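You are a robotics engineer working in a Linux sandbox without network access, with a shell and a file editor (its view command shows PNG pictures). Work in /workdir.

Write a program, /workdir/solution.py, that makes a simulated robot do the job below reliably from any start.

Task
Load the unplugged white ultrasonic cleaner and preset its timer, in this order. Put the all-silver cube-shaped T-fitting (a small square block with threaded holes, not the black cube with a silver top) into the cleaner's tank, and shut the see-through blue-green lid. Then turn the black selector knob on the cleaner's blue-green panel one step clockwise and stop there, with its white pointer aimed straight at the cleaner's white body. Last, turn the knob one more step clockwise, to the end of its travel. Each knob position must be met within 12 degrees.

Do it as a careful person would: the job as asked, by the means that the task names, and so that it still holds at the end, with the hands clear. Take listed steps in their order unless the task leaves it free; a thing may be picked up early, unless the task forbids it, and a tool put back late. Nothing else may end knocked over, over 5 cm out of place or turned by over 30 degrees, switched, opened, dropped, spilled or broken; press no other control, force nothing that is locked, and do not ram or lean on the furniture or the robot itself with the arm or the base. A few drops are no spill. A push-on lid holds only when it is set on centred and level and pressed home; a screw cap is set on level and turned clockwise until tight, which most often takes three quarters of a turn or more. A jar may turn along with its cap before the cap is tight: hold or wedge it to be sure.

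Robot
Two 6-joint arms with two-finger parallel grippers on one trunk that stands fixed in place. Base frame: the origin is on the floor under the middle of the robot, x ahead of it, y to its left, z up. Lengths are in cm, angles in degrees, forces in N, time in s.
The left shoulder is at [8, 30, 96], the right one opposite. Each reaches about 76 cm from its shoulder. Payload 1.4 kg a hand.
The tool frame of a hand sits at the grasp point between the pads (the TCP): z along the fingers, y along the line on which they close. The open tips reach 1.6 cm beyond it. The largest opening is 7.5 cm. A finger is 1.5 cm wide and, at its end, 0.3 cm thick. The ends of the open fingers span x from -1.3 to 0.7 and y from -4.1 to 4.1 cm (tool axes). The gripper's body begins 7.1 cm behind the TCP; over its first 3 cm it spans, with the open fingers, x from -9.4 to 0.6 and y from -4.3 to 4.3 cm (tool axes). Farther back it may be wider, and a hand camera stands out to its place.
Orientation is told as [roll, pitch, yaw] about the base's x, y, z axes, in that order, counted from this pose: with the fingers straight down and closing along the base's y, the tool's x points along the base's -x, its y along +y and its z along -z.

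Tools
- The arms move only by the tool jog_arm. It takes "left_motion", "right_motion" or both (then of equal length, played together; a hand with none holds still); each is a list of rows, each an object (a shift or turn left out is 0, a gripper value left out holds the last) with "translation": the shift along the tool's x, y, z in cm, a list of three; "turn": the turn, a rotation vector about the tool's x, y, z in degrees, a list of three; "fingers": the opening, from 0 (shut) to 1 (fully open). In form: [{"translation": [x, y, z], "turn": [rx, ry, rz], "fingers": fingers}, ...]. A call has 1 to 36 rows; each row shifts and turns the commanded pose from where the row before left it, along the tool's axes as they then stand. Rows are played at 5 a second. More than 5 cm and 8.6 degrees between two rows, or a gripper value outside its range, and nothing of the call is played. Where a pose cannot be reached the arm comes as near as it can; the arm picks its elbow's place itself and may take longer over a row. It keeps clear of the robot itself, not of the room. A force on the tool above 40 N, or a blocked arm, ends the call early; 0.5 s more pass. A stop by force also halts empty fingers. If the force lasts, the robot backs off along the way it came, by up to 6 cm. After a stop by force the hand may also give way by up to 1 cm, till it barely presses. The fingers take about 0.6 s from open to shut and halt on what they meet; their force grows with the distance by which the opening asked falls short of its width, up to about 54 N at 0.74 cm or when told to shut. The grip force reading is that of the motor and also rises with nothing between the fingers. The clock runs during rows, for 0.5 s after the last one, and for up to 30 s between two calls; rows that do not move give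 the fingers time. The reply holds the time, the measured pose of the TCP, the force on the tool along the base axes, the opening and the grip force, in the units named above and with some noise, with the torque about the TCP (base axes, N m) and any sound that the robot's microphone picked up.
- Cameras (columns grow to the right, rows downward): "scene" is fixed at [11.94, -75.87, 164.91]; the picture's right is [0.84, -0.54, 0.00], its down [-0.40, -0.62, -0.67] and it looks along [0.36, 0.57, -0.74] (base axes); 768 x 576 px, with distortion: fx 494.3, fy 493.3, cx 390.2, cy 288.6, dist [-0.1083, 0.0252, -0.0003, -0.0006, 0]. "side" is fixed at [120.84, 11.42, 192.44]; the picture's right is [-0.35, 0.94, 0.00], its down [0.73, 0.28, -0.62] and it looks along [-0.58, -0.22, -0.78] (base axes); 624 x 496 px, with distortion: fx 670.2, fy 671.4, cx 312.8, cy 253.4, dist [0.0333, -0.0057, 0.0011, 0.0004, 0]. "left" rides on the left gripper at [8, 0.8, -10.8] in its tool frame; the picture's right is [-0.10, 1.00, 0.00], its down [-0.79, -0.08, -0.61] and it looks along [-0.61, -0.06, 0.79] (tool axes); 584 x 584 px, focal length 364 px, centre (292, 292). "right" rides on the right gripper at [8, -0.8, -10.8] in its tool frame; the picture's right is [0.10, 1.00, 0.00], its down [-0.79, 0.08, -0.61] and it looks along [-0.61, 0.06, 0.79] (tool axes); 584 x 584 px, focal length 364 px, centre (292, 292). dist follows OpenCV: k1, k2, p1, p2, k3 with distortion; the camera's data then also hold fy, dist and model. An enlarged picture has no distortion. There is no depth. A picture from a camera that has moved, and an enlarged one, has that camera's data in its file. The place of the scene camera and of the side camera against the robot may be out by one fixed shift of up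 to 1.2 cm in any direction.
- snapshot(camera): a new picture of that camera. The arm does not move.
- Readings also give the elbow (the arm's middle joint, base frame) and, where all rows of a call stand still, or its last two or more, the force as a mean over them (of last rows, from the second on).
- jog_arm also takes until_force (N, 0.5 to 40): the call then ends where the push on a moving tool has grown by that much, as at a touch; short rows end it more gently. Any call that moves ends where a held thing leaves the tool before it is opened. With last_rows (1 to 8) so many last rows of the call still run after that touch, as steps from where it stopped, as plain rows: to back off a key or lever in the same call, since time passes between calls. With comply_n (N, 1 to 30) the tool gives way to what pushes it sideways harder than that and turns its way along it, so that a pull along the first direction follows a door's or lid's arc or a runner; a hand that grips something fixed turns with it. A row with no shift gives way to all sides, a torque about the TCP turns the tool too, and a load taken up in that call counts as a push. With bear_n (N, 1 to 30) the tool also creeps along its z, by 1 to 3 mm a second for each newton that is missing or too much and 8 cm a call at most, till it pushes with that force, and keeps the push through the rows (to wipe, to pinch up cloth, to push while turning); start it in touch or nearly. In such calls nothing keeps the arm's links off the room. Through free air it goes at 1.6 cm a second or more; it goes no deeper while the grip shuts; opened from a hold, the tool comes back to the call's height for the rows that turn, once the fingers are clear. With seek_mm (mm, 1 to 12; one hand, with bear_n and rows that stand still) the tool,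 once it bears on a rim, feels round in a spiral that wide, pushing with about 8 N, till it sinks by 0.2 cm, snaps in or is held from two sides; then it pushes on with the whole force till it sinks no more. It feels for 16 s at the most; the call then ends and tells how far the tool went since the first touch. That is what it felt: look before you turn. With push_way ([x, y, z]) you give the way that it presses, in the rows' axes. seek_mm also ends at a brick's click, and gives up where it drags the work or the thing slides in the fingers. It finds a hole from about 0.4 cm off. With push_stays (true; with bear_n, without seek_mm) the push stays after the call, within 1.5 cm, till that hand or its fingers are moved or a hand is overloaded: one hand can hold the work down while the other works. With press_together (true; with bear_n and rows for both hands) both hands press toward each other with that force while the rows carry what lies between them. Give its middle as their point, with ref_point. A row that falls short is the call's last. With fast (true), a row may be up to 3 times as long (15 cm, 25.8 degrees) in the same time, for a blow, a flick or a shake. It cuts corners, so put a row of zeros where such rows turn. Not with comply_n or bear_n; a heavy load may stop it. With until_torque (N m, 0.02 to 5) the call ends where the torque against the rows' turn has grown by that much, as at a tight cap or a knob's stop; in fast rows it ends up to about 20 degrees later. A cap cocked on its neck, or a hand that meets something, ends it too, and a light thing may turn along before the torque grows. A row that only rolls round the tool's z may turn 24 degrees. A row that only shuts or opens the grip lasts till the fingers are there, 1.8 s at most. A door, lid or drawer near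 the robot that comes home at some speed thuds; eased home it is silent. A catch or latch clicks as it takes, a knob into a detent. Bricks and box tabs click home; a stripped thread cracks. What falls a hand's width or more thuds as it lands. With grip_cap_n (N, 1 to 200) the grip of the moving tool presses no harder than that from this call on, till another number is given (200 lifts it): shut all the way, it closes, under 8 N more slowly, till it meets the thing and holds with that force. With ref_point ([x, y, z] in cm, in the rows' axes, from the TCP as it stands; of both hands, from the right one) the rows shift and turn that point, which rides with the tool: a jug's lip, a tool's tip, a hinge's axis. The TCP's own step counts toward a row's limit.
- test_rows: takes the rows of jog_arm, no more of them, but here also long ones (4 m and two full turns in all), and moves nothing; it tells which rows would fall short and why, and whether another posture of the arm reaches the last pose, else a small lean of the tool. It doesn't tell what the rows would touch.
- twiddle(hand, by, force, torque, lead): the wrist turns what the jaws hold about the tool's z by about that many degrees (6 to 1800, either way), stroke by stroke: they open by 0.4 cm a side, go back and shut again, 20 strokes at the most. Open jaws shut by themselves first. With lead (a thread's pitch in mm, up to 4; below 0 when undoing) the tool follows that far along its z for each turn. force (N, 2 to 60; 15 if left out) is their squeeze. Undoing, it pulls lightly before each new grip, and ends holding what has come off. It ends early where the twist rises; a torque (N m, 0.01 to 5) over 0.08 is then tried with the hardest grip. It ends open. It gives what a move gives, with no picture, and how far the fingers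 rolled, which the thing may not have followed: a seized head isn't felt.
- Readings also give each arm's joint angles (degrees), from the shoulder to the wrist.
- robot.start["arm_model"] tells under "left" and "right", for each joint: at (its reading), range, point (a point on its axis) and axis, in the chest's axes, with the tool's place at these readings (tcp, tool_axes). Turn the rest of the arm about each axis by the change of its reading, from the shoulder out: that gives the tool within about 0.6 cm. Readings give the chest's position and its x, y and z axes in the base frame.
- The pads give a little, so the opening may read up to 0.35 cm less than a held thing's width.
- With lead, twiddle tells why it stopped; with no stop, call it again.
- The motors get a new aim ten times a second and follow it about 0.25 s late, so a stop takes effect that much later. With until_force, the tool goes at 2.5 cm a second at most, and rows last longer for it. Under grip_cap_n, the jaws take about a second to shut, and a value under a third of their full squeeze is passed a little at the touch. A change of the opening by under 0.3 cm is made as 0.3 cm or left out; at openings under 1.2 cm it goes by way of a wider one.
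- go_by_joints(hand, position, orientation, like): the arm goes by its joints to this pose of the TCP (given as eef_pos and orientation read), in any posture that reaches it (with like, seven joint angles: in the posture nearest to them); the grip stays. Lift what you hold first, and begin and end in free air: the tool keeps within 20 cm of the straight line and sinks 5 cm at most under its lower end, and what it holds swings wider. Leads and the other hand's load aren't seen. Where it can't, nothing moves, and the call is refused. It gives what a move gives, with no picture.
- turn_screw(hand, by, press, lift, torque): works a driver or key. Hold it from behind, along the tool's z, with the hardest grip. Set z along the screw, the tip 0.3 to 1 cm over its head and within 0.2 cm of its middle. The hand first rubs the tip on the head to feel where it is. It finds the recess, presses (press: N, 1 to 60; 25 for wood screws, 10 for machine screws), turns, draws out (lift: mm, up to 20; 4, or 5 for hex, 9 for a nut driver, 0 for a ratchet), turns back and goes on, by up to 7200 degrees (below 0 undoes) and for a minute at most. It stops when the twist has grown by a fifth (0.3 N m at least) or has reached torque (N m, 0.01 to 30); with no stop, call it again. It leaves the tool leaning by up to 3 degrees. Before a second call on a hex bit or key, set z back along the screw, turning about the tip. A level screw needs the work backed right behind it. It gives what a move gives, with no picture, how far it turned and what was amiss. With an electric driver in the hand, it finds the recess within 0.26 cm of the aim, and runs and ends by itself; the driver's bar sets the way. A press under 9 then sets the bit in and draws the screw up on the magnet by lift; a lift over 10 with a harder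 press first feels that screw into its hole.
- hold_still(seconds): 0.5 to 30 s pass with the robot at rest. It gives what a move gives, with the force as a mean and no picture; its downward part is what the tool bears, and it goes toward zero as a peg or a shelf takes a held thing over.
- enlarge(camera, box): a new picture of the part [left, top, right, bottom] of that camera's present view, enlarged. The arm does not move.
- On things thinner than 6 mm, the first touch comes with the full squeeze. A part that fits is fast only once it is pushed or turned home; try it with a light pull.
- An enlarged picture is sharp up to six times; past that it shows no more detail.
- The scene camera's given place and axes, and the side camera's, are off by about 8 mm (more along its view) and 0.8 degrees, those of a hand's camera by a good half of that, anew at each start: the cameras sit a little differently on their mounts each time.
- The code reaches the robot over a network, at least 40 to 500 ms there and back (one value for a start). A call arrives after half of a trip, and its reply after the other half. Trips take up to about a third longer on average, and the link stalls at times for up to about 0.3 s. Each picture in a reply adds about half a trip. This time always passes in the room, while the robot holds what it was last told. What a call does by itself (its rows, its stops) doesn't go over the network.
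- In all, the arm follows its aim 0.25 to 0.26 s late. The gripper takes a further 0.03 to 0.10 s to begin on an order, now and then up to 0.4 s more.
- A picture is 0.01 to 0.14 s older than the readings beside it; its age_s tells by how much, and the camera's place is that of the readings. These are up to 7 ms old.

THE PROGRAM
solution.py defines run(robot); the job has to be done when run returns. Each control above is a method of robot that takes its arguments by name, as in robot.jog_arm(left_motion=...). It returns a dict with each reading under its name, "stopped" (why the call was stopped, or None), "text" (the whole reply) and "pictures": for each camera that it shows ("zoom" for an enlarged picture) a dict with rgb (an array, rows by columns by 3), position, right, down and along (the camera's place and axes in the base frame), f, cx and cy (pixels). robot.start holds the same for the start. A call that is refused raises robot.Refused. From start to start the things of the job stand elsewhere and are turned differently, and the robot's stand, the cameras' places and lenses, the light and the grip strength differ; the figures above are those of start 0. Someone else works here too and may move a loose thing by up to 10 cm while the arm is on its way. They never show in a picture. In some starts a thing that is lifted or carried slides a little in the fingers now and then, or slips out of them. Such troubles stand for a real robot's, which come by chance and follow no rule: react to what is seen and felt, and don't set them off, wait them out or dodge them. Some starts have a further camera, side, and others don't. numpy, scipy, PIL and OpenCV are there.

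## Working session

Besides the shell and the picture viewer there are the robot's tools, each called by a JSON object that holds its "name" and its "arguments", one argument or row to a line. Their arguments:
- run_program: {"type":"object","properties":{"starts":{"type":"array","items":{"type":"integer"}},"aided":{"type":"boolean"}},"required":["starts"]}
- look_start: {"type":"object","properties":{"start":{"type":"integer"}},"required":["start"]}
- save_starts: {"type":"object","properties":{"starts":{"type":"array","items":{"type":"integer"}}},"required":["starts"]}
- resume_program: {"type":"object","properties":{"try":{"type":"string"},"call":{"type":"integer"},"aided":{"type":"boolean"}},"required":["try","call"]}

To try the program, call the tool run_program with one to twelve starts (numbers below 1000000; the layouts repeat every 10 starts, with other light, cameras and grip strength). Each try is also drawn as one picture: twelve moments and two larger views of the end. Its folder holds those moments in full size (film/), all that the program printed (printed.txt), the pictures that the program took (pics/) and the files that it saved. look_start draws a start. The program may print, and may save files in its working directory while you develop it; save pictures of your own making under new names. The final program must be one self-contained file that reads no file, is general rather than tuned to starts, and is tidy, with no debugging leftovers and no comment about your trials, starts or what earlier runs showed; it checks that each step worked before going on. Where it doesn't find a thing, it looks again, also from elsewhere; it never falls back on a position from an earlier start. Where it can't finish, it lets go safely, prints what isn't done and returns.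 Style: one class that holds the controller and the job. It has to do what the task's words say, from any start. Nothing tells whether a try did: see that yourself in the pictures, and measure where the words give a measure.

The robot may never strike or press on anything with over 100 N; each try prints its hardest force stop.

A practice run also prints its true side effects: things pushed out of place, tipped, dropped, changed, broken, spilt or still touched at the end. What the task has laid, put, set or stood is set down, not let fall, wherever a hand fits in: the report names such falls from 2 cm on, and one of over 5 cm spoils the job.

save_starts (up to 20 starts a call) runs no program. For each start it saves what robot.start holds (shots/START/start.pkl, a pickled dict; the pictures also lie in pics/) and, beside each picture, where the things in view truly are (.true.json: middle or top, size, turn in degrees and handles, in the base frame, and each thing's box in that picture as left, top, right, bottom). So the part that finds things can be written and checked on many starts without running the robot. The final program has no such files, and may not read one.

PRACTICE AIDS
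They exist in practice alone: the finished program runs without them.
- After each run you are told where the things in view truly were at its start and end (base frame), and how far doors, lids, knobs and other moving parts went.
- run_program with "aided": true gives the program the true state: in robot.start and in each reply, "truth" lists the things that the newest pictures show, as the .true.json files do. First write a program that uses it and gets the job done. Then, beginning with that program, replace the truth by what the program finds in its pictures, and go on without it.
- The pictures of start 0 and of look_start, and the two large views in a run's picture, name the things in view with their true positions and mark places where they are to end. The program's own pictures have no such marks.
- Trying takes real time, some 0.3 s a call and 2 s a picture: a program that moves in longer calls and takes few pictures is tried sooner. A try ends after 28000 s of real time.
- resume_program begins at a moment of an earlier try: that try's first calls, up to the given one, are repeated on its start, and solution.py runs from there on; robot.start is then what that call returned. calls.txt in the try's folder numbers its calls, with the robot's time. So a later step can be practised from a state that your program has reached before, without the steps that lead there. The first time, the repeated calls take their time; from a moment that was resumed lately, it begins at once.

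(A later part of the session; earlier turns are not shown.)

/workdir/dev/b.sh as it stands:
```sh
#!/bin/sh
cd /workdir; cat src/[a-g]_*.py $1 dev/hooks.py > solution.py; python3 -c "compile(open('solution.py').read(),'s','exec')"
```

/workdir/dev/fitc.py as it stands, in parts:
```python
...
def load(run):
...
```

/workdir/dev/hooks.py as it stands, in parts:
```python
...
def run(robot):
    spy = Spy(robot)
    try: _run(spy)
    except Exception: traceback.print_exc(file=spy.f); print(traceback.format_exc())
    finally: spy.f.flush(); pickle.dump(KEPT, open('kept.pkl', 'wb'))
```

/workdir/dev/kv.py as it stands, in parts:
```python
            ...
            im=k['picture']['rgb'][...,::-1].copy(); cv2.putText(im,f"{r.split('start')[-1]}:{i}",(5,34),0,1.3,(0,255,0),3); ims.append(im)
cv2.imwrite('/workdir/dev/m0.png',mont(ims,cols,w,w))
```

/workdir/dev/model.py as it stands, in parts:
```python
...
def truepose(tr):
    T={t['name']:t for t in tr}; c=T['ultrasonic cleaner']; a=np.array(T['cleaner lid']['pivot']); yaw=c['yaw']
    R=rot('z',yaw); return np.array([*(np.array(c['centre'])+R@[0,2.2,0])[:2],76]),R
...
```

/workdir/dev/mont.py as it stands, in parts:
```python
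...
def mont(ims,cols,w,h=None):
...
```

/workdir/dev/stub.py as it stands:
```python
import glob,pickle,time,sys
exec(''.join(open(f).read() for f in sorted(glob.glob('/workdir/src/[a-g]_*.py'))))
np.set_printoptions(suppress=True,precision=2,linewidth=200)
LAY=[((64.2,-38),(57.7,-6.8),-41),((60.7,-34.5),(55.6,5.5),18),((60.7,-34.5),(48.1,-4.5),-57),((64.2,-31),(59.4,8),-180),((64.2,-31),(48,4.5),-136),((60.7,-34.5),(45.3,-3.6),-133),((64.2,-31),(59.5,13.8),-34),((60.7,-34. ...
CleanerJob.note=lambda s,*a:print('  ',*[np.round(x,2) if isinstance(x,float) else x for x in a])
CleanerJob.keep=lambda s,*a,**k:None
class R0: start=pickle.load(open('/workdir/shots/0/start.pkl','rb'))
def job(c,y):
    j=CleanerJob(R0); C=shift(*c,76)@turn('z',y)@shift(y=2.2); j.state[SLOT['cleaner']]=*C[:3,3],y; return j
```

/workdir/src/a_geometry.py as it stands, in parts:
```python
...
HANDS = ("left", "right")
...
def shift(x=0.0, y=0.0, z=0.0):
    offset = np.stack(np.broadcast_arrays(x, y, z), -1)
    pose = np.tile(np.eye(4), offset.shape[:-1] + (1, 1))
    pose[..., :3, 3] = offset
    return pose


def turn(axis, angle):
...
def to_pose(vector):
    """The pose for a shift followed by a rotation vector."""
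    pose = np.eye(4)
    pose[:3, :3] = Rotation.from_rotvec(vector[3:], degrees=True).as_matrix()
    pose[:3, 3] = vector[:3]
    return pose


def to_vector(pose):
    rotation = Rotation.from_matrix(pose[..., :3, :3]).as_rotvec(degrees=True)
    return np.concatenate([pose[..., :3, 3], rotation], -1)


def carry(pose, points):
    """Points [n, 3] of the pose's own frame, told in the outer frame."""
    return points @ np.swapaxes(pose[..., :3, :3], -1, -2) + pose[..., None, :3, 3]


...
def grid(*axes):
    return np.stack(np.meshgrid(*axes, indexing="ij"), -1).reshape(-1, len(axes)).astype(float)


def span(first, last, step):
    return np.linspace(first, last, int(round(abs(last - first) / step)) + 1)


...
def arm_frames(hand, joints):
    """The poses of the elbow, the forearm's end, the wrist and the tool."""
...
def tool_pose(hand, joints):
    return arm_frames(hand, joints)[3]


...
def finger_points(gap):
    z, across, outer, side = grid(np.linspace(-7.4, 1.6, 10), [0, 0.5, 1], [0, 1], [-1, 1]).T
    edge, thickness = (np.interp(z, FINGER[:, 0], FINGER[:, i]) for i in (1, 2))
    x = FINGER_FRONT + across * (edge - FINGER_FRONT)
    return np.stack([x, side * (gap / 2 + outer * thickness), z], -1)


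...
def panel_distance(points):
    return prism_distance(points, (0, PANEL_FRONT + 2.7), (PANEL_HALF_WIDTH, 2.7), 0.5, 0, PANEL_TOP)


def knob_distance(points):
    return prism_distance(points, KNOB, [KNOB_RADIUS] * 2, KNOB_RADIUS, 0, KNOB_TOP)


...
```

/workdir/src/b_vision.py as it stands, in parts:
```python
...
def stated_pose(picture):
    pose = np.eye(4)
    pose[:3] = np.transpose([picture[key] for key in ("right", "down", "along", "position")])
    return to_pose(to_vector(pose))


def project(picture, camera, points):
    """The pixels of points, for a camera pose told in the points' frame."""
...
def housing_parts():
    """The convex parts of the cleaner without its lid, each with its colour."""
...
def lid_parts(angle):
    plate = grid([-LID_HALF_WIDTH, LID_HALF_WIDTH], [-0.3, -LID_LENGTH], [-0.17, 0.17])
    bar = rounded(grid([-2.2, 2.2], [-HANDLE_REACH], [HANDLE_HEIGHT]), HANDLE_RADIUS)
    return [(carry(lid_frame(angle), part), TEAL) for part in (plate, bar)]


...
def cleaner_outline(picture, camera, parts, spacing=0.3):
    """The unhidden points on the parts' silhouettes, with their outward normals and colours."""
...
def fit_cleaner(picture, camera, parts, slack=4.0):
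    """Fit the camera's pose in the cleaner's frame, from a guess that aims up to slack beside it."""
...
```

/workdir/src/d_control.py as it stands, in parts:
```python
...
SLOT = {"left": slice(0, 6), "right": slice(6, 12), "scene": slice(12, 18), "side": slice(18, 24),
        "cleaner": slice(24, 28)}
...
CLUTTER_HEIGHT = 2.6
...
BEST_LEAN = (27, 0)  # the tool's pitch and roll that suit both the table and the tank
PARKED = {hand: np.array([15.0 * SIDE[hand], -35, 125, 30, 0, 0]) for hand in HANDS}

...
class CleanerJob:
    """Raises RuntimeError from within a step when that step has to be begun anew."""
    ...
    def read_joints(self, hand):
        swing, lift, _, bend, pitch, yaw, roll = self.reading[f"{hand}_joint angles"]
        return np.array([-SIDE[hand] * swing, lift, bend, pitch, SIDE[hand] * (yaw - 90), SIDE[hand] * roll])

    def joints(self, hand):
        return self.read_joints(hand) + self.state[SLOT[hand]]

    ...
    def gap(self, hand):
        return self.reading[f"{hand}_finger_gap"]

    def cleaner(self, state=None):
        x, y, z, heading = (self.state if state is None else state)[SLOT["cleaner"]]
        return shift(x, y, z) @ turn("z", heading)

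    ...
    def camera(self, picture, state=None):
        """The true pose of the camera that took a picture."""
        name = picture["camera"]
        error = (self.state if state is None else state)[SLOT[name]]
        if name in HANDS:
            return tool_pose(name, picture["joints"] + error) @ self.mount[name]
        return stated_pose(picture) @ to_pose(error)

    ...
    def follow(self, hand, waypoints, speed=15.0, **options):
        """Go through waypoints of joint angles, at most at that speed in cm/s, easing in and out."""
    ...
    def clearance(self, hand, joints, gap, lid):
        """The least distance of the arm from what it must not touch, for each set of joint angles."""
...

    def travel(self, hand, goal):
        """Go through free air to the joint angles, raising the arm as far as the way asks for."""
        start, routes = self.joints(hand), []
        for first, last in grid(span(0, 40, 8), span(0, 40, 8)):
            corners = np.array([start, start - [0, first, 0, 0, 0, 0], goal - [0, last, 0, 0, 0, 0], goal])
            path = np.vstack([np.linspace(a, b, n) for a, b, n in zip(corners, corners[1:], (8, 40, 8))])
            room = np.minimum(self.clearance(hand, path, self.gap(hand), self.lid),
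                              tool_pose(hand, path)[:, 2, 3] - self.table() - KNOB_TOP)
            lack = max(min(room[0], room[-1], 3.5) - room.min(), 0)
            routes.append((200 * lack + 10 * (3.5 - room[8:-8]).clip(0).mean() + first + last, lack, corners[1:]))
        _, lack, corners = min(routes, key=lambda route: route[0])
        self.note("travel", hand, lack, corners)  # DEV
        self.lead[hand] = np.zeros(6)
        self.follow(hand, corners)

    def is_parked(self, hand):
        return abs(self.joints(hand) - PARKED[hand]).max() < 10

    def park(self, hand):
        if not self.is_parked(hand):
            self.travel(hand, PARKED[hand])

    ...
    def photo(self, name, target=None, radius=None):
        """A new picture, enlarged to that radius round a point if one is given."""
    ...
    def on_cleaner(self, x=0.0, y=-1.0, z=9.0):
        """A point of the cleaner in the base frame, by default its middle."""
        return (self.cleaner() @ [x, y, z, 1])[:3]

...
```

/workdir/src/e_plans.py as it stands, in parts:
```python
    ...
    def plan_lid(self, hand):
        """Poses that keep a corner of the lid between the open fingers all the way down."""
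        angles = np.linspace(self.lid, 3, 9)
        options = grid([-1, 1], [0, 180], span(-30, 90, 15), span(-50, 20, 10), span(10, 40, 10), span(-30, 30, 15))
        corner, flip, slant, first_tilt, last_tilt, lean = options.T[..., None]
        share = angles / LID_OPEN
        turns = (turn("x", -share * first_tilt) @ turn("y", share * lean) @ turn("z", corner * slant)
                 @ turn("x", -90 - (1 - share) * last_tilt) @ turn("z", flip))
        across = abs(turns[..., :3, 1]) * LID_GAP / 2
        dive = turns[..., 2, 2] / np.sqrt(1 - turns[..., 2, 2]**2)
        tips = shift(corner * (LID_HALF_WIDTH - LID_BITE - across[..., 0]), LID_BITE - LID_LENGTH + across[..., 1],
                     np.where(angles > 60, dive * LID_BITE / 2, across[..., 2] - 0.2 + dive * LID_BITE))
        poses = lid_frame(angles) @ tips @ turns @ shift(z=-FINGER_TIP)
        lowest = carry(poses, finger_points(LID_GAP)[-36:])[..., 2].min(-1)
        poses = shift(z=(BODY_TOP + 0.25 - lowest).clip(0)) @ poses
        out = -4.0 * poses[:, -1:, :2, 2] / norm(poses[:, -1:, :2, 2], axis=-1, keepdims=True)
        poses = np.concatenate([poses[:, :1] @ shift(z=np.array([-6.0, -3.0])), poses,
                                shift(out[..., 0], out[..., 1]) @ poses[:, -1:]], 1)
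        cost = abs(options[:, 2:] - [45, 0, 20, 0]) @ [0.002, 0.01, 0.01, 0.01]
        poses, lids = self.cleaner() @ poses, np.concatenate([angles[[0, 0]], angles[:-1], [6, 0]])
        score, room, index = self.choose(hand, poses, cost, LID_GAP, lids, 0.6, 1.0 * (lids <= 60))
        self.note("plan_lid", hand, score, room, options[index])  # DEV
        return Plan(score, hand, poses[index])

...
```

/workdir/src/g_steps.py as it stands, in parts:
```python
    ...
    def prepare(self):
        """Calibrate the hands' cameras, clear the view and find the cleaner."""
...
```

```bash
cd /workdir && cat > dev/ekf.py <<'EOF'
exec(open('dev/stub.py').read())
import re
for r in sys.argv[1:]:
    K=pickle.load(open(r+'/kept.pkl','rb')); k=[k for k in K if k['kind']=='near'][0]; t=k['truth']['ultrasonic cleaner']
    C=shift(*t['centre'][:2],76)@turn('z',t['yaw'])@shift(y=2.2); s=k['state']; L=open(r+'/log.txt').read()
    print(r[-2:],'err',(s[24:28]-[*C[:3,3],t['yaw']]+180)%360-180,'R',s[6:12],[float(x) for x in re.findall(r'learn .*\] ([\d.]+)',L)][:8],re.findall(r"share': ([\d.]+)",L)[:8])
    print('     ',[(m[0][0],np.array(m[1].split(),float)[:3].tolist(),m[2]) for m in re.findall(r'mount (\w+) \[(.*)\] (.*)',L)])
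EOF
python3 dev/ekf.py runs/010_*
```

```text
10 err [ 0.08  0.29 -0.06  0.16] R [-0.25  0.11  0.37  0.45  0.13 -2.42] [1.32, 1.71, 1.37, 1.54, 1.85] ['0.9', '0.91', '0.87', '0.88', '0.64']
      [('l', [7.88, 0.63, -10.93], '0.91'), ('l', [7.83, 0.62, -10.7], '0.97'), ('r', [7.92, -0.75, -10.67], '0.92'), ('r', [7.87, -0.76, -10.72], '0.91')]
11 err [-1.01  0.49 -0.28  0.31] R [ 0.08  0.31  0.73  2.07 -0.51 -1.01] [0.41, 6.55, 3.23, 1.24, 2.46] ['0.87', '0.84', '0.84', '0.93', '0.68']
      [('l', [7.85, 0.73, -10.36], '0.85'), ('l', [7.87, 0.72, -10.33], '0.91'), ('r', [8.42, -0.8, -11.25], '0.88'), ('r', [8.46, -0.77, -11.24], '0.89')]
13 err [-0.23  0.19 -0.2  -0.04] R [-0.13  0.09  0.46  0.7   0.75 -3.53] [1.38, 4.08, 3.39, 0.96, 110.57, 62.11, 0.3, 4.59] ['0.78', '0.86', '0.74', '0.84', '0.8', '0.88', '0.81', '0.64']
      [('l', [8.29, 0.52, -10.93], '0.92'), ('l', [8.17, 0.55, -10.71], '0.79'), ('r', [7.48, -0.48, -10.83], '0.92'), ('r', [7.5, -0.5, -10.8], '0.88')]
14 err [1.16 0.12 0.29 0.84] R [ 0.74 -0.57 -0.74 -2.45 -1.47  0.62] [0.41, 16.19, 3.61, 1.61, 0.68, 0.28, 0.17, 0.11] ['0.77', '0.84', '0.77', '0.84', '0.75', '0.74', '0.75', '0.74']
      [('l', [7.83, 0.91, -10.77], '0.93'), ('l', [7.83, 0.88, -10.8], '0.89'), ('r', [7.89, -0.53, -10.25], '0.89'), ('r', [7.88, -0.53, -10.26], '0.93')]
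15 err [-0.17 -0.2  -0.16 -0.24] R [ 0.11  0.16  0.44  1.24 -0.9   1.32] [2.51, 3.82, 4.53, 1.4, 0.3, 0.17] ['0.82', '0.88', '0.75', '0.83', '0.84', '0.49', '0.49', '0.47']
      [('l', [7.79, 0.56, -10.76], '0.91'), ('l', [7.79, 0.53, -10.78], '0.89'), ('r', [7.54, -0.24, -10.21], '0.88'), ('r', [7.53, -0.31, -10.24], '0.93')]
16 err [-0.91  0.65 -0.04 -0.12] R [ 0.57  0.42  0.73  2.21 -1.2   0.71] [0.12, 10.96, 12.72, 2.12, 0.96, 12.42, 3.34, 3.68] ['0.86', '0.88', '0.87', '0.88', '0.91', '0.83', '0.91', '0.94']
      [('l', [8.21, 0.52, -11.08], '0.94'), ('l', [8.13, 0.56, -10.86], '0.98'), ('r', [8.67, -1.3, -11.42], '0.91'), ('r', [8.67, -1.3, -11.42], '0.93')]
17 err [ 0.18 -0.17 -0.05 -0.83] R [-0.16  0.23  0.19  0.65 -0.97 -1.98] [1.16, 2.77, 3.78, 1.93, 0.21] ['0.71', '0.8', '0.83', '0.93', '0.66', '0.25', '0.2', '0.21']
      [('l', [7.27, 1.11, -9.96], '0.82'), ('l', [7.28, 1.1, -9.79], '0.91'), ('r', [8.34, -0.89, -11.32], '0.94'), ('r', [8.36, -0.86, -11.31], '0.88')]
18 err [-0.38  0.06 -0.04  0.03] R [-0.12  0.26  0.78  1.43 -0.26  1.1 ] [0.18, 4.52, 1.83, 2.73, 11.09, 6.2, 5.3, 7.11] ['0.79', '0.82', '0.83', '0.81', '0.82', '0.9', '0.91', '0.74']
      [('l', [7.63, 0.8, -10.34], '0.88'), ('l', [7.63, 0.8, -10.34], '0.95'), ('r', [8.41, -0.67, -11.32], '0.95'), ('r', [8.41, -0.64, -11.31], '0.88')]
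19 err [ 0.02  0.55 -0.14  0.54] R [0.27 0.15 0.09 0.22 1.32 2.54] [2.3, 2.57, 1.15, 0.82, 0.23, 0.92, 0.55, 0.43] ['0.84', '0.84', '0.84', '0.94', '0.85', '0.44', '0.62', '0.62']
      [('l', [8.1, 0.66, -10.91], '0.9'), ('l', [8.12, 0.67, -10.89], '0.93'), ('r', [8.13, -1.0, -11.66], '0.84'), ('r', [8.24, -0.96, -11.64], '0.93')]
```

```bash
cd /workdir && cat > dev/ekf2.py <<'EOF'
exec(open('dev/stub.py').read())
for r in sys.argv[1:]:
  K=pickle.load(open(r+'/kept.pkl','rb'))
  for h in HANDS:
    ks=[k for k in K if k['kind']=='cleaner' and k['picture']['camera']==h and k['share']>.7 and k['truth']['cleaner lid']['now'] in (k['lid'],)][:5]
    if len(ks)<3: continue
    k=ks[0]; M=inv(tool_pose(h,k['picture']['joints']+k['state'][SLOT[h]]))@k['pose']
    def f(x):
        o=[]
        for k in ks:
            t=k['truth']['ultrasonic cleaner']; C=shift(*t['centre'][:2],76)@turn('z',t['yaw']+x[6])@shift(y=2.2)
            o.append(to_vector(inv(C)@tool_pose(h,k['picture']['joints']+x[:6])@to_pose([0,0,0,*x[7:10]])@M@inv(k['camera']))/np.repeat([.1,.25],3))
        return np.concatenate(o+[x[:6]/5,x[6:7]/.3,x[7:]/.35])
    s=least_squares(f,np.zeros(10)); x=s.x
    e=[(tool_pose(h,q+x[:6])-tool_pose(h,q))[:3,3] for q in (ks[0]['picture']['joints'],np.array([0,26.6,93,60,0,0]))]
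    print(r[-2:],h[0],len(ks),x[:6],x[7:],'rms',np.sqrt((s.fun[:-10]**2).mean()).round(2),*e)
EOF
python3 dev/ekf2.py runs/008_* runs/010_*
```

```text
t2 l 3 [-0.53 -4.98  7.19 -6.73 -2.5   2.57] [-0.71  0.31 -0.09] rms 2.18 [-0.92 -0.95  0.63] [-0.47 -1.24 -0.23]
t2 r 4 [-0.08  0.28 -0.53  1.11  0.09  3.03] [ 0.13 -0.01  0.03] rms 0.71 [-0.26 -0.44 -0.01] [-0.21 -0.25  0.11]
10 r 3 [-0.44 -0.74  1.42 -0.01  0.15 -2.42] [0.08 0.25 0.  ] rms 0.33 [-0.21 -0.33 -0.13] [-0.66 -0.03 -0.09]
11 r 3 [-0.86  3.44 -5.43  5.28 -0.25 -0.47] [ 0.11 -0.13 -0.01] rms 0.86 [ 0.03 -0.89 -0.75] [ 0.24 -0.55  0.38]
13 r 3 [-0.62  0.47 -0.49  1.31  1.16 -3.02] [ 0.12 -0.11  0.04] rms 0.54 [-0.07 -0.17 -0.41] [-0.33  0.21  0.02]
14 r 3 [ 1.95 -3.07  3.66 -4.19 -2.46 -1.05] [ 0.02 -0.3   0.09] rms 0.76 [-0.19  0.98  0.75] [0.17 0.52 0.14]
15 r 3 [ 0.13  0.58 -0.29  1.5  -0.72  1.22] [ 0.35 -0.18 -0.12] rms 0.86 [-0.31 -0.51 -0.29] [-0.54 -0.23 -0.1 ]
16 l 4 [-0.01  3.13 -4.49  5.57  1.37  0.49] [-0.16  0.1   0.18] rms 1.66 [-0.57  0.53 -0.63] [-0.33  0.36  0.28]
16 r 3 [-0.52  2.37 -2.94  4.01 -0.77  1.54] [-0.32  0.03 -0.1 ] rms 0.7 [ 0.06 -1.06 -1.52] [-0.4  -0.64  0.03]
17 r 3 [-0.02  0.13  0.04  0.98 -0.77 -1.38] [-0.04  0.12  0.01] rms 0.44 [-0.19 -0.3  -0.25] [-0.45 -0.13 -0.01]
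18 l 4 [-0.61 -3.39  5.05 -4.    0.3   1.98] [-0.11 -0.04 -0.33] rms 1.89 [-0.46 -0.41  0.39] [-0.64 -0.42 -0.19]
18 r 3 [-0.41  1.29 -1.14  2.3  -0.13  1.26] [-0.02 -0.06 -0.01] rms 0.66 [-0.05 -0.77 -0.98] [-0.52 -0.37 -0.13]
19 r 3 [-0.21 -0.4   0.54  0.46  1.44  2.47] [ 0.14 -0.02 -0.03] rms 0.62 [-0.43 -0.29 -0.07] [-0.43  0.11  0.07]
```

```bash
cd /workdir && cat > dev/ekf2.py <<'EOF'
exec(open('dev/stub.py').read())
for r in sys.argv[1:]:
  K=pickle.load(open(r+'/kept.pkl','rb'))
  for h in HANDS:
    ks=[k for k in K if k['kind']=='cleaner' and k['picture']['camera']==h and k['share']>.7 and k['truth']['cleaner lid']['now'] in (k['lid'],)][:5]
    if len(ks)<3: continue
    k=ks[0]; M=inv(tool_pose(h,k['picture']['joints']+k['state'][SLOT[h]]))@k['pose']
    if r[-2:]+h[0] not in ('t2l','11r','14r','16l','16r','18l','10r'): continue
    print(r[-2:],h,'mount-stated',(M-inv(tool_pose(h,k['picture']['joints']))@stated_pose(k['picture']))[:3,3])
    for k in ks:
        t=k['truth']['ultrasonic cleaner']; C=shift(*t['centre'][:2],76)@turn('z',t['yaw'])@shift(y=2.2)
        T=C@k['camera']@inv(M); T0=tool_pose(h,k['picture']['joints'])
        print('    ',k['picture']['joints'].round(),'dTCP',(T-T0)[:3,3],'rot world',to_vector(T@inv(T0))[3:],'tool',to_vector(inv(T0)@T)[3:])
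print({tuple(np.round(pickle.load(open(f'shots/{i}/start.pkl','rb'))['chest position'])) for i in range(20)})
EOF
python3 dev/ekf2.py runs/008_* runs/010_*
```

```text
t2 left mount-stated [ 0.2  -0.11 -0.41]
     [-38.  30.  63.  62.  -4. -47.] dTCP [-1.1  -0.79  0.69] rot world [-4.87 -2.05  1.75] tool [-2.38 -4.45 -2.36]
     [-50.  44.  42.  80.  27.  51.] dTCP [-1.26 -1.36  0.06] rot world [-5.84 -1.81  1.98] tool [ 4.18 -1.05 -4.77]
     [-37.  26.  72.  56.   2.  -2.] dTCP [-1.04 -1.05  0.74] rot world [-5.03 -2.2   1.15] tool [ 1.71 -4.77 -2.39]
10 right mount-stated [-0.08  0.01  0.13]
     [ 26.  35.  55.  66.  -4. -47.] dTCP [-0.17 -0.28 -0.1 ] rot world [ 0.78  1.22 -2.57] tool [0.69 0.67 2.79]
     [24. 36. 52. 66.  4. 50.] dTCP [-0.51 -0.4  -0.25] rot world [ 0.43  1.1  -2.64] tool [-0.24  0.7   2.8 ]
     [25. 28. 70. 52.  0.  3.] dTCP [-0.4  -0.43 -0.22] rot world [ 0.82  1.56 -2.5 ] tool [-0.01  1.06  2.87]
11 right mount-stated [ 0.44  0.   -0.42]
     [ 25.  48.  38.  67.  18. -40.] dTCP [ 0.27 -0.81 -0.65] rot world [-1.78  3.21 -1.39] tool [2.63 1.87 2.24]
     [22. 51. 35. 69. 34. 55.] dTCP [-0.04 -0.75 -0.74] rot world [-1.43  3.29 -0.98] tool [-1.74  1.84  2.72]
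     [37. 41. 49. 58.  1.  2.] dTCP [ 0.19 -0.92 -0.72] rot world [-2.11  2.63 -1.6 ] tool [0.83 3.36 1.37]
14 right mount-stated [-0.07  0.29  0.61]
     [ 33.  37.  46.  79.   5. -41.] dTCP [-0.44  0.78  0.54] rot world [ 0.58 -4.62 -0.07] tool [-1.22 -4.41 -0.89]
     [36. 30. 63. 66.  6. 46.] dTCP [-0.36  0.83  0.81] rot world [ 0.96 -4.06 -0.15] tool [ 3.81 -1.5  -0.79]
     [36. 22. 78. 54.  2. -0.] dTCP [-0.37  0.81  0.82] rot world [ 1.05 -4.13 -0.11] tool [ 1.47 -3.94 -0.72]
16 left mount-stated [ 0.19 -0.23 -0.05]
     [-14.  30.  61.  63.  -4. -47.] dTCP [-0.31  0.83 -0.54] rot world [1.81 3.91 0.6 ] tool [ 2.42  3.57 -0.53]
     [-28.  41.  44.  74.  24.  54.] dTCP [-0.18  0.91 -0.62] rot world [3.32 3.45 0.35] tool [-4.14  1.4   1.99]
     [-16.  23.  76.  48.  -1.   1.] dTCP [-0.38  0.61 -0.92] rot world [2.1  4.04 0.15] tool [-0.92  4.45  0.32]
     [-19.  54.  45.  55.  27.  61.] dTCP [-0.45  0.33 -0.85] rot world [2.63 4.37 0.42] tool [-4.41  1.12  2.34]
16 right mount-stated [ 0.71 -0.52 -0.52]
     [ 40.  51.  40.  46.  -2. -51.] dTCP [ 0.21 -1.15 -1.36] rot world [-3.19  1.73  0.62] tool [ 2.95  1.61 -1.49]
     [36. 52. 35. 52. 13. 14.] dTCP [-0.1  -0.93 -1.47] rot world [-3.01  1.74  0.51] tool [-0.08  3.46 -0.58]
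     [40. 48. 43. 46.  1. -1.] dTCP [ 0.16 -1.1  -1.35] rot world [-3.38  1.73  0.4 ] tool [ 0.85  3.52 -1.21]
18 left mount-stated [-0.37  0.07  0.49]
     [-18.  33.  57.  65.  -4. -47.] dTCP [-0.54 -0.14  0.58] rot world [-1.54 -2.1   2.3 ] tool [-2.08 -1.63 -2.25]
     [-19.  35.  54.  68.   4.  45.] dTCP [-0.34 -0.42  0.45] rot world [-1.45 -2.59  2.01] tool [ 1.74 -2.18 -2.26]
     [-18.  28.  69.  55.   0.  -2.] dTCP [-0.45 -0.38  0.47] rot world [-1.81 -1.95  1.77] tool [ 0.08 -2.42 -2.08]
     [-21.  56.  44.  52.  26.  45.] dTCP [-0.64 -0.81  0.47] rot world [-1.85 -2.92  1.52] tool [ 1.53 -1.75 -2.98]
{(np.float64(-0.0), np.float64(0.0), np.float64(96.0))}
```

```bash
cd /workdir && cat > dev/ekf2.py <<'EOF'
exec(open('dev/stub.py').read())
for r in sys.argv[1:]:
  K=pickle.load(open(r+'/kept.pkl','rb'))
  for h in ['left']:
    ks=[k for k in K if k['kind']=='cleaner' and k['picture']['camera']==h and k['share']>.7 and k['truth']['cleaner lid']['now'] in (k['lid'],)][:5]
    if len(ks)<3: continue
    k=ks[0]; M=inv(tool_pose(h,k['picture']['joints']+k['state'][SLOT[h]]))@k['pose']
    print(np.ptp([to_vector(inv(tool_pose(h,k['picture']['joints']))@stated_pose(k['picture'])) for k in ks],axis=0))
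    for sr,st in ((.35,.01),(3,.01),(3,.3)):
      def f(x):
        o=[]
        for k in ks:
            t=k['truth']['ultrasonic cleaner']; C=shift(*t['centre'][:2],76)@turn('z',t['yaw']+x[6])@shift(y=2.2)
            o.append(to_vector(inv(C)@tool_pose(h,k['picture']['joints']+x[:6])@to_pose([*x[10:],*x[7:10]])@M@inv(k['camera']))/np.repeat([.1,.25],3))
        return np.concatenate(o+[x[:6]/5,x[6:7]/.3,x[7:10]/sr,x[10:]/st])
      s=least_squares(f,np.zeros(13)); x=s.x
      print(r[-2:],h[0],len(ks),x[:6],x[7:],'rms',np.sqrt((s.fun[:-13]**2).mean()).round(2))
EOF
python3 dev/ekf2.py runs/008_* runs/010_*
```

```text
[0.03 0.07 0.04 0.11 0.08 0.19]
t2 l 3 [-0.53 -4.97  7.17 -6.71 -2.5   2.58] [-0.71  0.31 -0.09  0.    0.   -0.  ] rms 2.17
t2 l 3 [-0.66 -5.04  7.31 -6.83 -2.43  1.95] [-0.85  0.39 -0.99  0.    0.   -0.  ] rms 2.17
t2 l 3 [-0.63 -3.38  3.56 -4.3  -2.34  2.6 ] [-0.77 -0.26 -0.44  0.7  -0.06  0.21] rms 1.76
[0.04 0.06 0.07 0.03 0.16 0.1 ]
16 l 4 [-0.01  3.12 -4.48  5.57  1.37  0.49] [-0.16  0.1   0.17 -0.   -0.    0.  ] rms 1.66
16 l 4 [ 0.13  3.03 -4.33  5.49  1.25  2.33] [-0.32  0.1   2.11 -0.   -0.   -0.  ] rms 1.6
16 l 4 [ 0.15  2.95 -3.78  5.02  1.24  0.93] [-0.36  0.14  0.68 -0.12 -0.13 -0.16] rms 1.58
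[0.09 0.06 0.07 0.2  0.14 0.15]
18 l 4 [-0.61 -3.38  5.03 -3.99  0.3   1.99] [-0.11 -0.05 -0.33  0.01  0.   -0.  ] rms 1.88
18 l 4 [-0.94 -3.18  4.68 -3.78  0.63 -1.48] [ 0.16 -0.04 -4.09  0.01  0.   -0.  ] rms 1.75
18 l 4 [-0.53 -1.81  3.75 -4.05  0.3   1.02] [ 0.2  -0.41 -1.24  0.28  0.11 -0.8 ] rms 1.04
```

```bash
cd /workdir && cat > dev/ov.py <<'EOF'
exec(open('dev/stub.py').read()); sys.path.insert(0,'dev'); from mont import mont
ims=[]
for a in sys.argv[3:]:
    r,ii=a.split(':'); K=pickle.load(open('runs/'+r+'/kept.pkl','rb'))
    for i in map(int,ii.split(',')):
        k=K[i]; p=k['picture']; im=p['rgb'][...,::-1].copy(); im[p['mask']>0]//=2
        pts,_,_=cleaner_outline(p,k['camera'],housing_parts()+lid_parts(k['lid']),.5)
        for u in project(p,k['camera'],pts): cv2.circle(im,tuple(((u-.5)*16).astype(int).tolist()),12,(0,0,255),-1,cv2.LINE_AA,4)
        cv2.putText(im,f"{r[9:]}:{i} {k['share']:.2f}",(5,34),0,1.1,(0,255,0),2); ims.append(im)
cv2.imwrite('dev/m0.png',mont(ims,int(sys.argv[1]),int(sys.argv[2]),int(sys.argv[2])))
EOF
grep "keep.*cleaner left" runs/010_start1[68]/log.txt | cut -c1-60; python3 dev/ov.py 3 500 008_start2:16,17,18;  sed -i 's/^      print(r\[-2:\].*/      sr==.35 and print(s.fun[:-13].reshape(-1,6)*np.repeat([.1,.25],3))/' dev/ekf2.py; python3 dev/ekf2.py runs/008_* runs/010_*
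```

```text
runs/010_start16/log.txt:   keep 23 cleaner left {'lid': 105
runs/010_start16/log.txt:   keep 24 cleaner left {'lid': 105
runs/010_start16/log.txt:   keep 25 cleaner left {'lid': 105
runs/010_start16/log.txt:   keep 29 cleaner left {'lid': 105
runs/010_start18/log.txt:   keep 15 cleaner left {'lid': 105
runs/010_start18/log.txt:   keep 16 cleaner left {'lid': 105
runs/010_start18/log.txt:   keep 17 cleaner left {'lid': 105
runs/010_start18/log.txt:   keep 21 cleaner left {'lid': 105
[0.03 0.07 0.04 0.11 0.08 0.19]
[[ 0.25 -0.11 -0.07 -0.18 -0.04 -0.3 ]
 [ 0.23  0.29  0.52 -0.67  0.55 -0.18]
 [-0.22 -0.04 -0.33 -0.33  0.43  0.26]]
[0.04 0.06 0.07 0.03 0.16 0.1 ]
[[-0.08 -0.13 -0.11  0.51  0.13 -0.18]
 [-0.15 -0.36 -0.09 -0.06 -0.37 -0.01]
 [ 0.12  0.17  0.3   0.28 -0.06  0.44]
 [-0.22  0.16 -0.21  0.24 -0.73 -0.01]]
[0.09 0.06 0.07 0.2  0.14 0.15]
[[ 0.19 -0.21 -0.22  0.01  0.21 -0.39]
 [-0.03 -0.13 -0.06 -0.28  0.36 -0.06]
 [-0.11  0.01 -0.19  0.29  0.2   0.14]
 [ 0.24  0.53  0.47 -0.06  0.04  0.18]]
```

View /workdir/dev/m0.png

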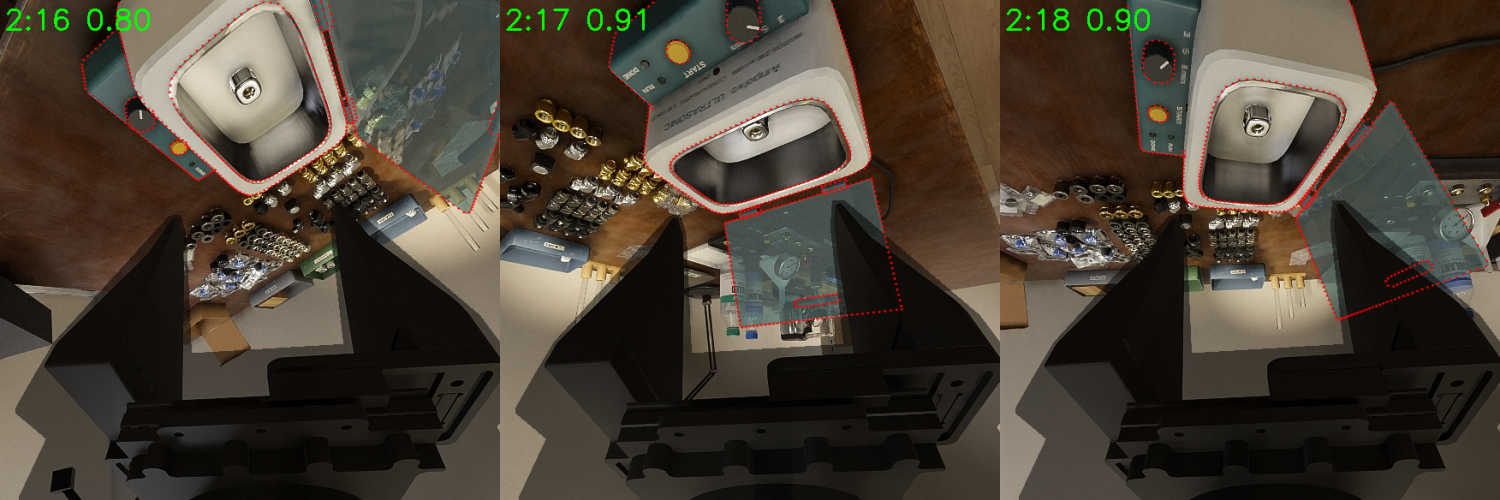

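```bash
cd /workdir && python3 - <<'EOF'
s=open('src/e_plans.py').read()
s=s.replace("0.6, 1.0 * (lids <= 60))","0.6, allowance=1.0 * (lids <= 60))")
open('src/e_plans.py','w').write(s)
s=open('src/d_control.py').read()
a=s.index('    def travel'); b=s.index('    def is_parked')
s=s[:a]+'''    def shortfall(self, hand, corners):
        """How much room a route lacks; near its ends it may be as tight as those are."""
        path = np.vstack([np.linspace(corners[:-1], corners[1:], 16, False, axis=1).reshape(-1, 6), corners[-1]])
        tools = inv(self.cleaner()) @ tool_pose(hand, path)
        tips = carry(tools, finger_points(self.gap(hand))[-24:])
        low = np.minimum(knob_distance(tips), np.minimum(panel_distance(tips), tips[..., 2] - CLUTTER_HEIGHT + 1))
        room = np.minimum(self.clearance(hand, path, self.gap(hand), self.lid), low.min(-1))
        needs = [room[end] + 0.15 * norm((tools - tools[end])[:, :3, 3], axis=1) for end in (0, -1)]
        return (np.minimum(*needs).clip(None, 3.0) - room).max()

    def travel(self, hand, goal):
        """Go through free air to the joint angles, raising the arm or drawing it in as the way asks for."""
        start, routes = self.joints(hand), []
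        detours = grid(span(0, 42, 7), span(0, 42, 7), [0, 15], [0, 30])
        for first, last, over, inward in detours[np.argsort(detours @ [1.1, 1, 0.8, 0.5])]:
            leave, arrive = start + first * RAISE, goal + last * RAISE
            corners = np.array([start, leave, (leave + arrive) / 2 + over * RAISE + inward * DRAW_IN, arrive, goal])
            routes.append((self.shortfall(hand, corners), corners[1:]))
            if routes[-1][0] < 0.3:
                break
        lack, corners = min(routes, key=lambda route: route[0])
        self.note("travel", hand, lack, len(routes), first, last, over, inward)  # DEV
        if lack > 1.5:
            raise RuntimeError(f"the {hand} arm finds no free way")
        self.lead[hand] = np.zeros(6)
        self.follow(hand, corners)

'''+s[b:]
s=s.replace("PARKED = {","RAISE, DRAW_IN = np.array([0, -1, 0, 0, 0, 0]), np.array([0, -0.7, 1, -0.3, 0, 0])\nPARKED = {")
open('src/d_control.py','w').write(s)
s=open('dev/hooks.py').read()
s=s.replace("print(traceback.format_exc())","print(traceback.format_exc()[-200:])")
s+='''
import builtins
def print(*a, **k):
    if 'file' in k or not str(a[0]).startswith('Mishap'): builtins.print(*a, **k)
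'''
open('dev/hooks.py','w').write(s)
EOF
python3 - <<'EOF'
exec(open('/workdir/dev/stub.py').read())
j=job((59.4,8),-180); print(j.clearance('right',np.array([[31.55,42.8,82.02,48.31,-34.48,-73.63],[31.55,34.8,82.02,48.31,-34.48,-73.63]]),2.3,105))
EOF
cat > dev/exp5.py <<'EOF'

def run(robot):
    j=CleanerJob(robot); j.prepare(); rng=np.random.default_rng(0)
    for h in HANDS:
        Q=rng.uniform([-70,-20,34,-20,-50,-100],[70,65,130,85,50,100],(200000,6)); T=tool_pose(h,Q); Cm=T@j.mount[h]
        v=(inv(Cm)@[*j.on_cleaner(),1])[:,:3]; d=norm(v,axis=1)
        Q=Q[(v@[0,-.3,.95]/d>.988)&(d<48)&(d>24)&(T[:,2,3]>92)]; Q=Q[j.clearance(h,Q,7.5,105)>5]
        ch=[0]
        for _ in range(11): ch.append(norm((Q[:,None]-Q[ch])*[1,1,1,1,1,.5],axis=2).min(1).argmax())
        for q in Q[ch]:
            j.travel(h,q); p=j.photo(h); cam,cov,sh=fit_cleaner(p,inv(j.cleaner())@j.camera(p),housing_parts()+lid_parts(105),6)
            cam,cov,sh=fit_cleaner(p,cam,housing_parts()+lid_parts(105),.4); j.keep('cleaner',p,camera=cam,lid=105,share=sh,cov=cov,lag=j.aim[h]-j.read_joints(h))
        j.park(h)
EOF
dev/b.sh dev/exp5.py
```

```text
[-0.79  2.26]
```

{"name": "run_program", "arguments": {
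  "starts": [2,16],
  "aided": true
}}

```text
start 2: the program ran to its end; ended at 158 s after 58 calls; force stops 0; side effects: none; picture: runs/011_start2/film.png
truly, at the start (base frame, cm): tee fitting middle [60.7, -34.5, 77.0], turned -127.0 degrees; ultrasonic cleaner middle [48.1, -4.5, 81.4], turned -57.0 degrees; cleaner lid middle [57.3, 1.5, 93.7], turned to 105.0 degrees (shut 0.0, open 105.0); cleaner timer dial middle [40.3, -4.9, 81.9], turned to -50.0 degrees (shut -50.0, open 50.0); zip bag middle [33.8, -48.7, 76.4], turned -135.0 degrees; zip bag middle [35.9, -47.3, 76.5], turned -135.0 degrees; zip bag middle [40.0, -45.9, 76.6], turned -135.0 degrees; zip bag middle [38.7, -47.0, 77.0], turned -139.0 degrees; zip bag middle [37.1, -43.0, 76.6], turned -136.0 degrees; foil pouch middle [45.5, -62.5, 76.9], turned -136.0 degrees; zip bag middle [41.8, -41.2, 76.4], turned -135.0 degrees; foil pouch middle [49.1, -55.8, 77.0], turned -135.0 degrees; fitting collar middle [47.7, -47.1, 77.6], turned 175.0 degrees; wide compression fitting middle [47.7, -47.1, 77.1], turned 175.0 degrees; foil pouch middle [51.0, -63.1, 77.0], turned -136.0 degrees; fitting collar middle [49.2, -44.9, 77.6], turned 30.0 degrees
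truly, at the end (base frame, cm): tee fitting middle [60.7, -34.5, 77.0], turned -127.0 degrees; ultrasonic cleaner middle [48.1, -4.5, 81.4], turned -57.0 degrees; cleaner lid middle [57.3, 1.5, 93.7], turned to 105.0 degrees (shut 0.0, open 105.0); cleaner timer dial middle [40.3, -4.9, 81.9], turned to -50.0 degrees (shut -50.0, open 50.0); fitting collar middle [43.1, -35.1, 77.6], turned -135.0 degrees; zip bag middle [37.1, -43.0, 76.6], turned -136.0 degrees; zip bag middle [38.7, -47.0, 77.0], turned -139.0 degrees; barbed fitting middle [43.1, -35.1, 77.1], turned -135.0 degrees; zip bag middle [41.8, -41.2, 76.4], turned -135.0 degrees; fitting collar middle [44.6, -32.5, 77.4], turned -63.0 degrees; zip bag middle [35.9, -47.3, 76.5], turned -135.0 degrees; fitting collar middle [46.2, -34.3, 77.4], turned -35.0 degrees; zip bag middle [40.0, -45.9, 76.6], turned -135.0 degrees; hose fitting middle [44.6, -32.5, 76.9], turned -63.0 degrees; hose fitting middle [46.2, -34.3, 76.9], turned -35.0 degrees; fitting collar middle [46.5, -30.5, 77.4], turned -61.0 degrees
truly, parts that move: cleaner lid turns from 0 (shut) to 105 (open) degrees: 105 at the start, 105 to 105 on the way, 105 at the end; cleaner timer dial turns from -50 (shut) to 50 (open) degrees: -50 at the start, -50 to -50 on the way, -50 at the end; cleaner start button slides from 0 (shut) to 2 (open) mm: -0 at the start, -0 to -0 on the way, -0 at the end; elbow fitting swivel turns from 0 (shut) to 360 (open) degrees: -0 at the start, -0 to -0 on the way, -0 at the end; elbow fitting swivel turns from 0 (shut) to 360 (open) degrees: -0 at the start, -0 to -0 on the way, -0 at the end; elbow fitting swivel turns from 0 (shut) to 360 (open) degrees: -0 at the start, -0 to -0 on the way, -0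 at the end

start 16: the program ran to its end; ended at 148 s after 58 calls; force stops 0; side effects: none; picture: runs/011_start16/film.png
truly, at the start (base frame, cm): tee fitting middle [64.2, -31.0, 77.0], turned -127.0 degrees; ultrasonic cleaner middle [59.5, 13.8, 81.4], turned -34.0 degrees; cleaner lid middle [65.7, 22.9, 93.7], turned to 105.0 degrees (shut 0.0, open 105.0); cleaner timer dial middle [52.4, 10.4, 81.9], turned to -50.0 degrees (shut -50.0, open 50.0); fitting collar middle [46.7, -31.6, 77.6], turned -135.0 degrees; barbed fitting middle [46.7, -31.6, 77.1], turned -135.0 degrees; fitting collar middle [48.1, -29.0, 77.4], turned -63.0 degrees; hose fitting middle [48.1, -29.0, 76.9], turned -63.0 degrees; zip bag middle [45.3, -37.7, 76.4], turned -135.0 degrees; fitting collar middle [49.8, -30.8, 77.4], turned -35.0 degrees; zip bag middle [40.7, -39.5, 76.6], turned -136.0 degrees; fitting collar middle [50.0, -27.0, 77.4], turned -61.0 degrees; hose fitting middle [49.8, -30.8, 76.9], turned -35.0 degrees; zip bag middle [42.2, -43.5, 77.0], turned -139.0 degrees; hose fitting middle [50.0, -27.0, 76.9], turned -61.0 degrees; fitting collar middle [51.6, -28.7, 77.4], turned -33.0 degrees
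truly, at the end (base frame, cm): tee fitting middle [64.2, -31.0, 77.0], turned -127.0 degrees; ultrasonic cleaner middle [59.5, 13.8, 81.4], turned -34.0 degrees; cleaner lid middle [65.7, 22.9, 93.7], turned to 105.0 degrees (shut 0.0, open 105.0); cleaner timer dial middle [52.4, 10.4, 81.9], turned to -50.0 degrees (shut -50.0, open 50.0); zip bag middle [40.7, -39.5, 76.6], turned -136.0 degrees; zip bag middle [42.2, -43.5, 77.0], turned -139.0 degrees; zip bag middle [39.5, -43.7, 76.5], turned -135.0 degrees; zip bag middle [43.5, -42.3, 76.6], turned -135.0 degrees; zip bag middle [37.3, -45.2, 76.4], turned -135.0 degrees; zip bag middle [45.3, -37.7, 76.4], turned -135.0 degrees; fitting collar middle [46.7, -31.6, 77.6], turned -135.0 degrees; barbed fitting middle [46.7, -31.6, 77.1], turned -135.0 degrees; fitting collar middle [48.1, -29.0, 77.4], turned -63.0 degrees; fitting collar middle [49.8, -30.8, 77.4], turned -35.0 degrees; hose fitting middle [48.1, -29.0, 76.9], turned -63.0 degrees; fitting collar middle [51.2, -43.6, 77.6], turned 175.0 degrees
truly, parts that move: cleaner lid turns from 0 (shut) to 105 (open) degrees: 105 at the start, 105 to 105 on the way, 105 at the end; cleaner timer dial turns from -50 (shut) to 50 (open) degrees: -50 at the start, -50 to -50 on the way, -50 at the end; cleaner start button slides from 0 (shut) to 2 (open) mm: -0 at the start, -0 to -0 on the way, -0 at the end; elbow fitting swivel turns from 0 (shut) to 360 (open) degrees: -0 at the start, -0 to -0 on the way, -0 at the end; elbow fitting swivel turns from 0 (shut) to 360 (open) degrees: -0 at the start, -0 to -0 on the way, -0 at the end; elbow fitting swivel turns from 0 (shut) to 360 (open) degrees: -0 at the start, -0 to -0 on the way, -0 at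 the end; elbow fitting swivel turns from 0 (shut) to 360 (open) degrees: -0 at the start, -0 to -0 on the way, -0 at the end; elbow fitting swivel turns from 0 (shut) to 360 (open) degrees: -0 at the start, -0 to -0 on the way, -0 at the end
```

```bash
cd /workdir && cat > dev/ekf3.py <<'EOF'
exec(open('dev/stub.py').read())
def grav(h,q):
    def U(q):
        e,f,w,t=arm_frames(h,q); return 1.2*e[2,3]+1.0*f[2,3]+.4*w[2,3]+.7*(t@[-3.5,0,-11,1])[2]
    return np.array([-(U(q+d)-U(q-d))/.2*57.3*.0981 for d in .1*np.eye(6)])
for r in sys.argv[1:]:
  K=pickle.load(open(r+'/kept.pkl','rb'))
  for h in HANDS:
    ks=[k for k in K if k['kind']=='cleaner' and k['picture']['camera']==h and k['share']>.72]
    k=ks[0]; M=inv(tool_pose(h,k['picture']['joints']+k['state'][SLOT[h]]))@k['pose']
    G=[grav(h,k['picture']['joints']) for k in ks]
    print(r[-2:],h,len(ks))
    e=1e-4
    for name,S in dict(A=[[5]*6,[e]*6,[e]*3+[.4]*3,[e]*6,[e]*6],B=[[.5]*3+[5]*3,[2]*3+[e]*3,[e]*3+[.4]*3,[e]*6,[e]*6],C=[[.5]*3+[5]*3,[e]*6,[2]*3+[.4]*3,[e]*6,[e]*6],
        all=[[5]*6,[2]*6,[1]*6,[e]*6,[e]*6],play=[[5]*6,[e]*6,[e]*3+[.4]*3,[1]*6,[e]*6],flex=[[5]*6,[e]*6,[e]*3+[.4]*3,[e]*6,[1]*6]).items():
      S=np.array(S,float)
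      def f(x):
        o=[]; X=x[:30].reshape(5,6)*S
        for k,g in zip(ks,G):
            t=k['truth']['ultrasonic cleaner']; C=shift(*t['centre'][:2],76)@turn('z',t['yaw']+.3*x[30])@shift(y=2.2)
            o.append(to_vector(inv(C)@to_pose(X[1])@tool_pose(h,k['picture']['joints']+X[0]+X[3]*np.tanh(g/.05)+X[4]*g)@to_pose(X[2])@M@inv(k['camera']))/np.repeat([.1,.25],3))
        return np.concatenate(o+[x])
      s=least_squares(f,np.zeros(31)); X=s.x[:30].reshape(5,6)*S
      print('  ',name,'rms',np.sqrt((s.fun[:-31]**2).mean()).round(2),*[x for x in X if abs(x).max()>.01])
EOF
python3 dev/ekf3.py runs/011_*
```

```text
16 left 11
   A rms 4.35 [ 0.32  1.63 -1.66  4.02  0.78 -0.06] [-0.    0.    0.   -0.05 -0.18 -0.15]
   B rms 1.84 [ 0.04 -0.4   0.54  4.33  0.78 -0.28] [ 1.65 -0.18 -0.01  0.   -0.    0.  ] [ 0.    0.   -0.   -0.07 -0.13 -0.13]
   C rms 3.2 [ 0.15  0.28 -1.5   4.87  0.78 -0.12] [ 0.01  0.09  1.14 -0.01 -0.23  0.  ]
   all rms 1.29 [1.23 0.67 0.34 4.48 0.69 0.22] [ 3.18  0.28 -0.86  0.12 -1.24 -1.41] [ 0.18  0.06 -0.44 -0.01 -0.24 -0.01]
   play rms 3.02 [ 0.08  1.87 -1.22  3.51  0.88  0.03] [-0.    0.    0.   -0.11 -0.18 -0.16] [-0.    0.07 -0.05 -0.22 -0.95 -0.43]
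   flex rms 2.11 [ 0.28  4.6  -0.77  4.13  0.73 -0.32] [-0.    0.    0.   -0.02 -0.31 -0.14] [ 0.   -0.23 -0.32 -0.46 -4.71 -0.04]
16 right 11
   A rms 2.07 [-0.56  1.78 -1.45  3.17 -0.71  0.8 ] [-0.   -0.    0.    0.34 -0.05  0.04]
   B rms 1.17 [-0.03 -0.23  0.15  3.71 -0.79  0.59] [ 1.09  0.19 -0.6   0.   -0.    0.  ] [-0.   -0.    0.    0.3  -0.09  0.01]
   C rms 1.37 [-0.49  0.63 -0.42  3.15 -0.75  0.71] [ 0.01 -0.02  0.66  0.26 -0.1  -0.  ]
   all rms 0.95 [-0.88  0.94 -0.06  3.53 -0.65  0.25] [ 2.    0.35 -0.51  0.29 -0.91  0.94] [ 0.   -0.02  0.07  0.25 -0.08 -0.01]
   play rms 1.72 [-0.53  1.94 -1.58  3.04 -0.72  0.78] [-0.   -0.    0.    0.31 -0.09  0.07] [-0.    0.08 -0.06  0.12 -0.36  0.21]
   flex rms 1.42 [-0.52  2.81 -1.11  3.21 -0.75  0.76] [-0.   -0.    0.    0.36 -0.18  0.14] [ 0.   -0.06 -0.15  0.14 -2.3   0.64]
t2 left 11
   A rms 5.03 [-0.23 -3.29  3.33 -4.42 -2.43  3.12] [-0.   -0.   -0.    0.1  -0.22  1.23]
   B rms 1.67 [ 0.66  0.5  -0.28 -4.98 -2.54  1.88] [-2.41  0.71  0.27  0.   -0.    0.  ] [-0.   -0.   -0.   -0.05  0.03  0.24]
   C rms 3.5 [-0.23 -0.81  2.07 -5.14 -2.58  1.92] [ 0.11 -0.29 -1.46 -0.28 -0.04 -0.01]
   all rms 1.16 [ 0.05  0.84 -0.23 -5.04 -2.88  2.79] [ 0.02  2.21 -0.52  0.82 -1.23  0.23] [-0.05  0.07 -0.21  0.14  0.1  -0.12]
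   play rms 4.02 [-0.01 -3.73  3.38 -4.   -2.65  2.75] [-0.   -0.   -0.    0.03  0.22  1.2 ] [-0.   -0.15  0.14 -0.28  1.15  0.03]
   flex rms 3.08 [-0.26 -6.96  5.37 -4.95 -2.55  2.95] [-0.   -0.   -0.   -0.11  0.34  0.96] [ 0.    0.34 -0.24  1.52  4.32 -0.59]
t2 right 12
   A rms 0.83 [-0.11 -0.27  0.52  0.29  0.17  3.31] [ 0.   -0.    0.   -0.01  0.04  0.05]
   B rms 0.81 [-0.13 -0.37  0.27  0.63  0.17  3.32] [ 0.03  0.03 -0.17  0.   -0.   -0.  ] [ 0.   -0.   -0.   -0.01  0.03  0.05]
   C rms 0.8 [-0.11 -0.22  0.43  0.35  0.16  3.24] [ 0.09 -0.02  0.02 -0.03 -0.05 -0.02]
   all rms 0.75 [-0.28 -0.51  0.52  0.58  0.18  3.18] [ 0.18  0.21 -0.28  0.03 -0.04  0.07] [ 0.07 -0.03 -0.18 -0.02 -0.05 -0.13]
   play rms 0.76 [-0.13 -0.22  0.43  0.25  0.18  3.3 ] [ 0.   -0.    0.   -0.03  0.04 -0.01] [ 0.   -0.01  0.02  0.12  0.    0.35]
   flex rms 0.78 [-0.12 -0.07  0.21  0.31  0.18  3.34] [ 0.   -0.    0.   -0.01  0.04  0.03] [ 0.   -0.02  0.04  0.17 -0.01  0.62]
```

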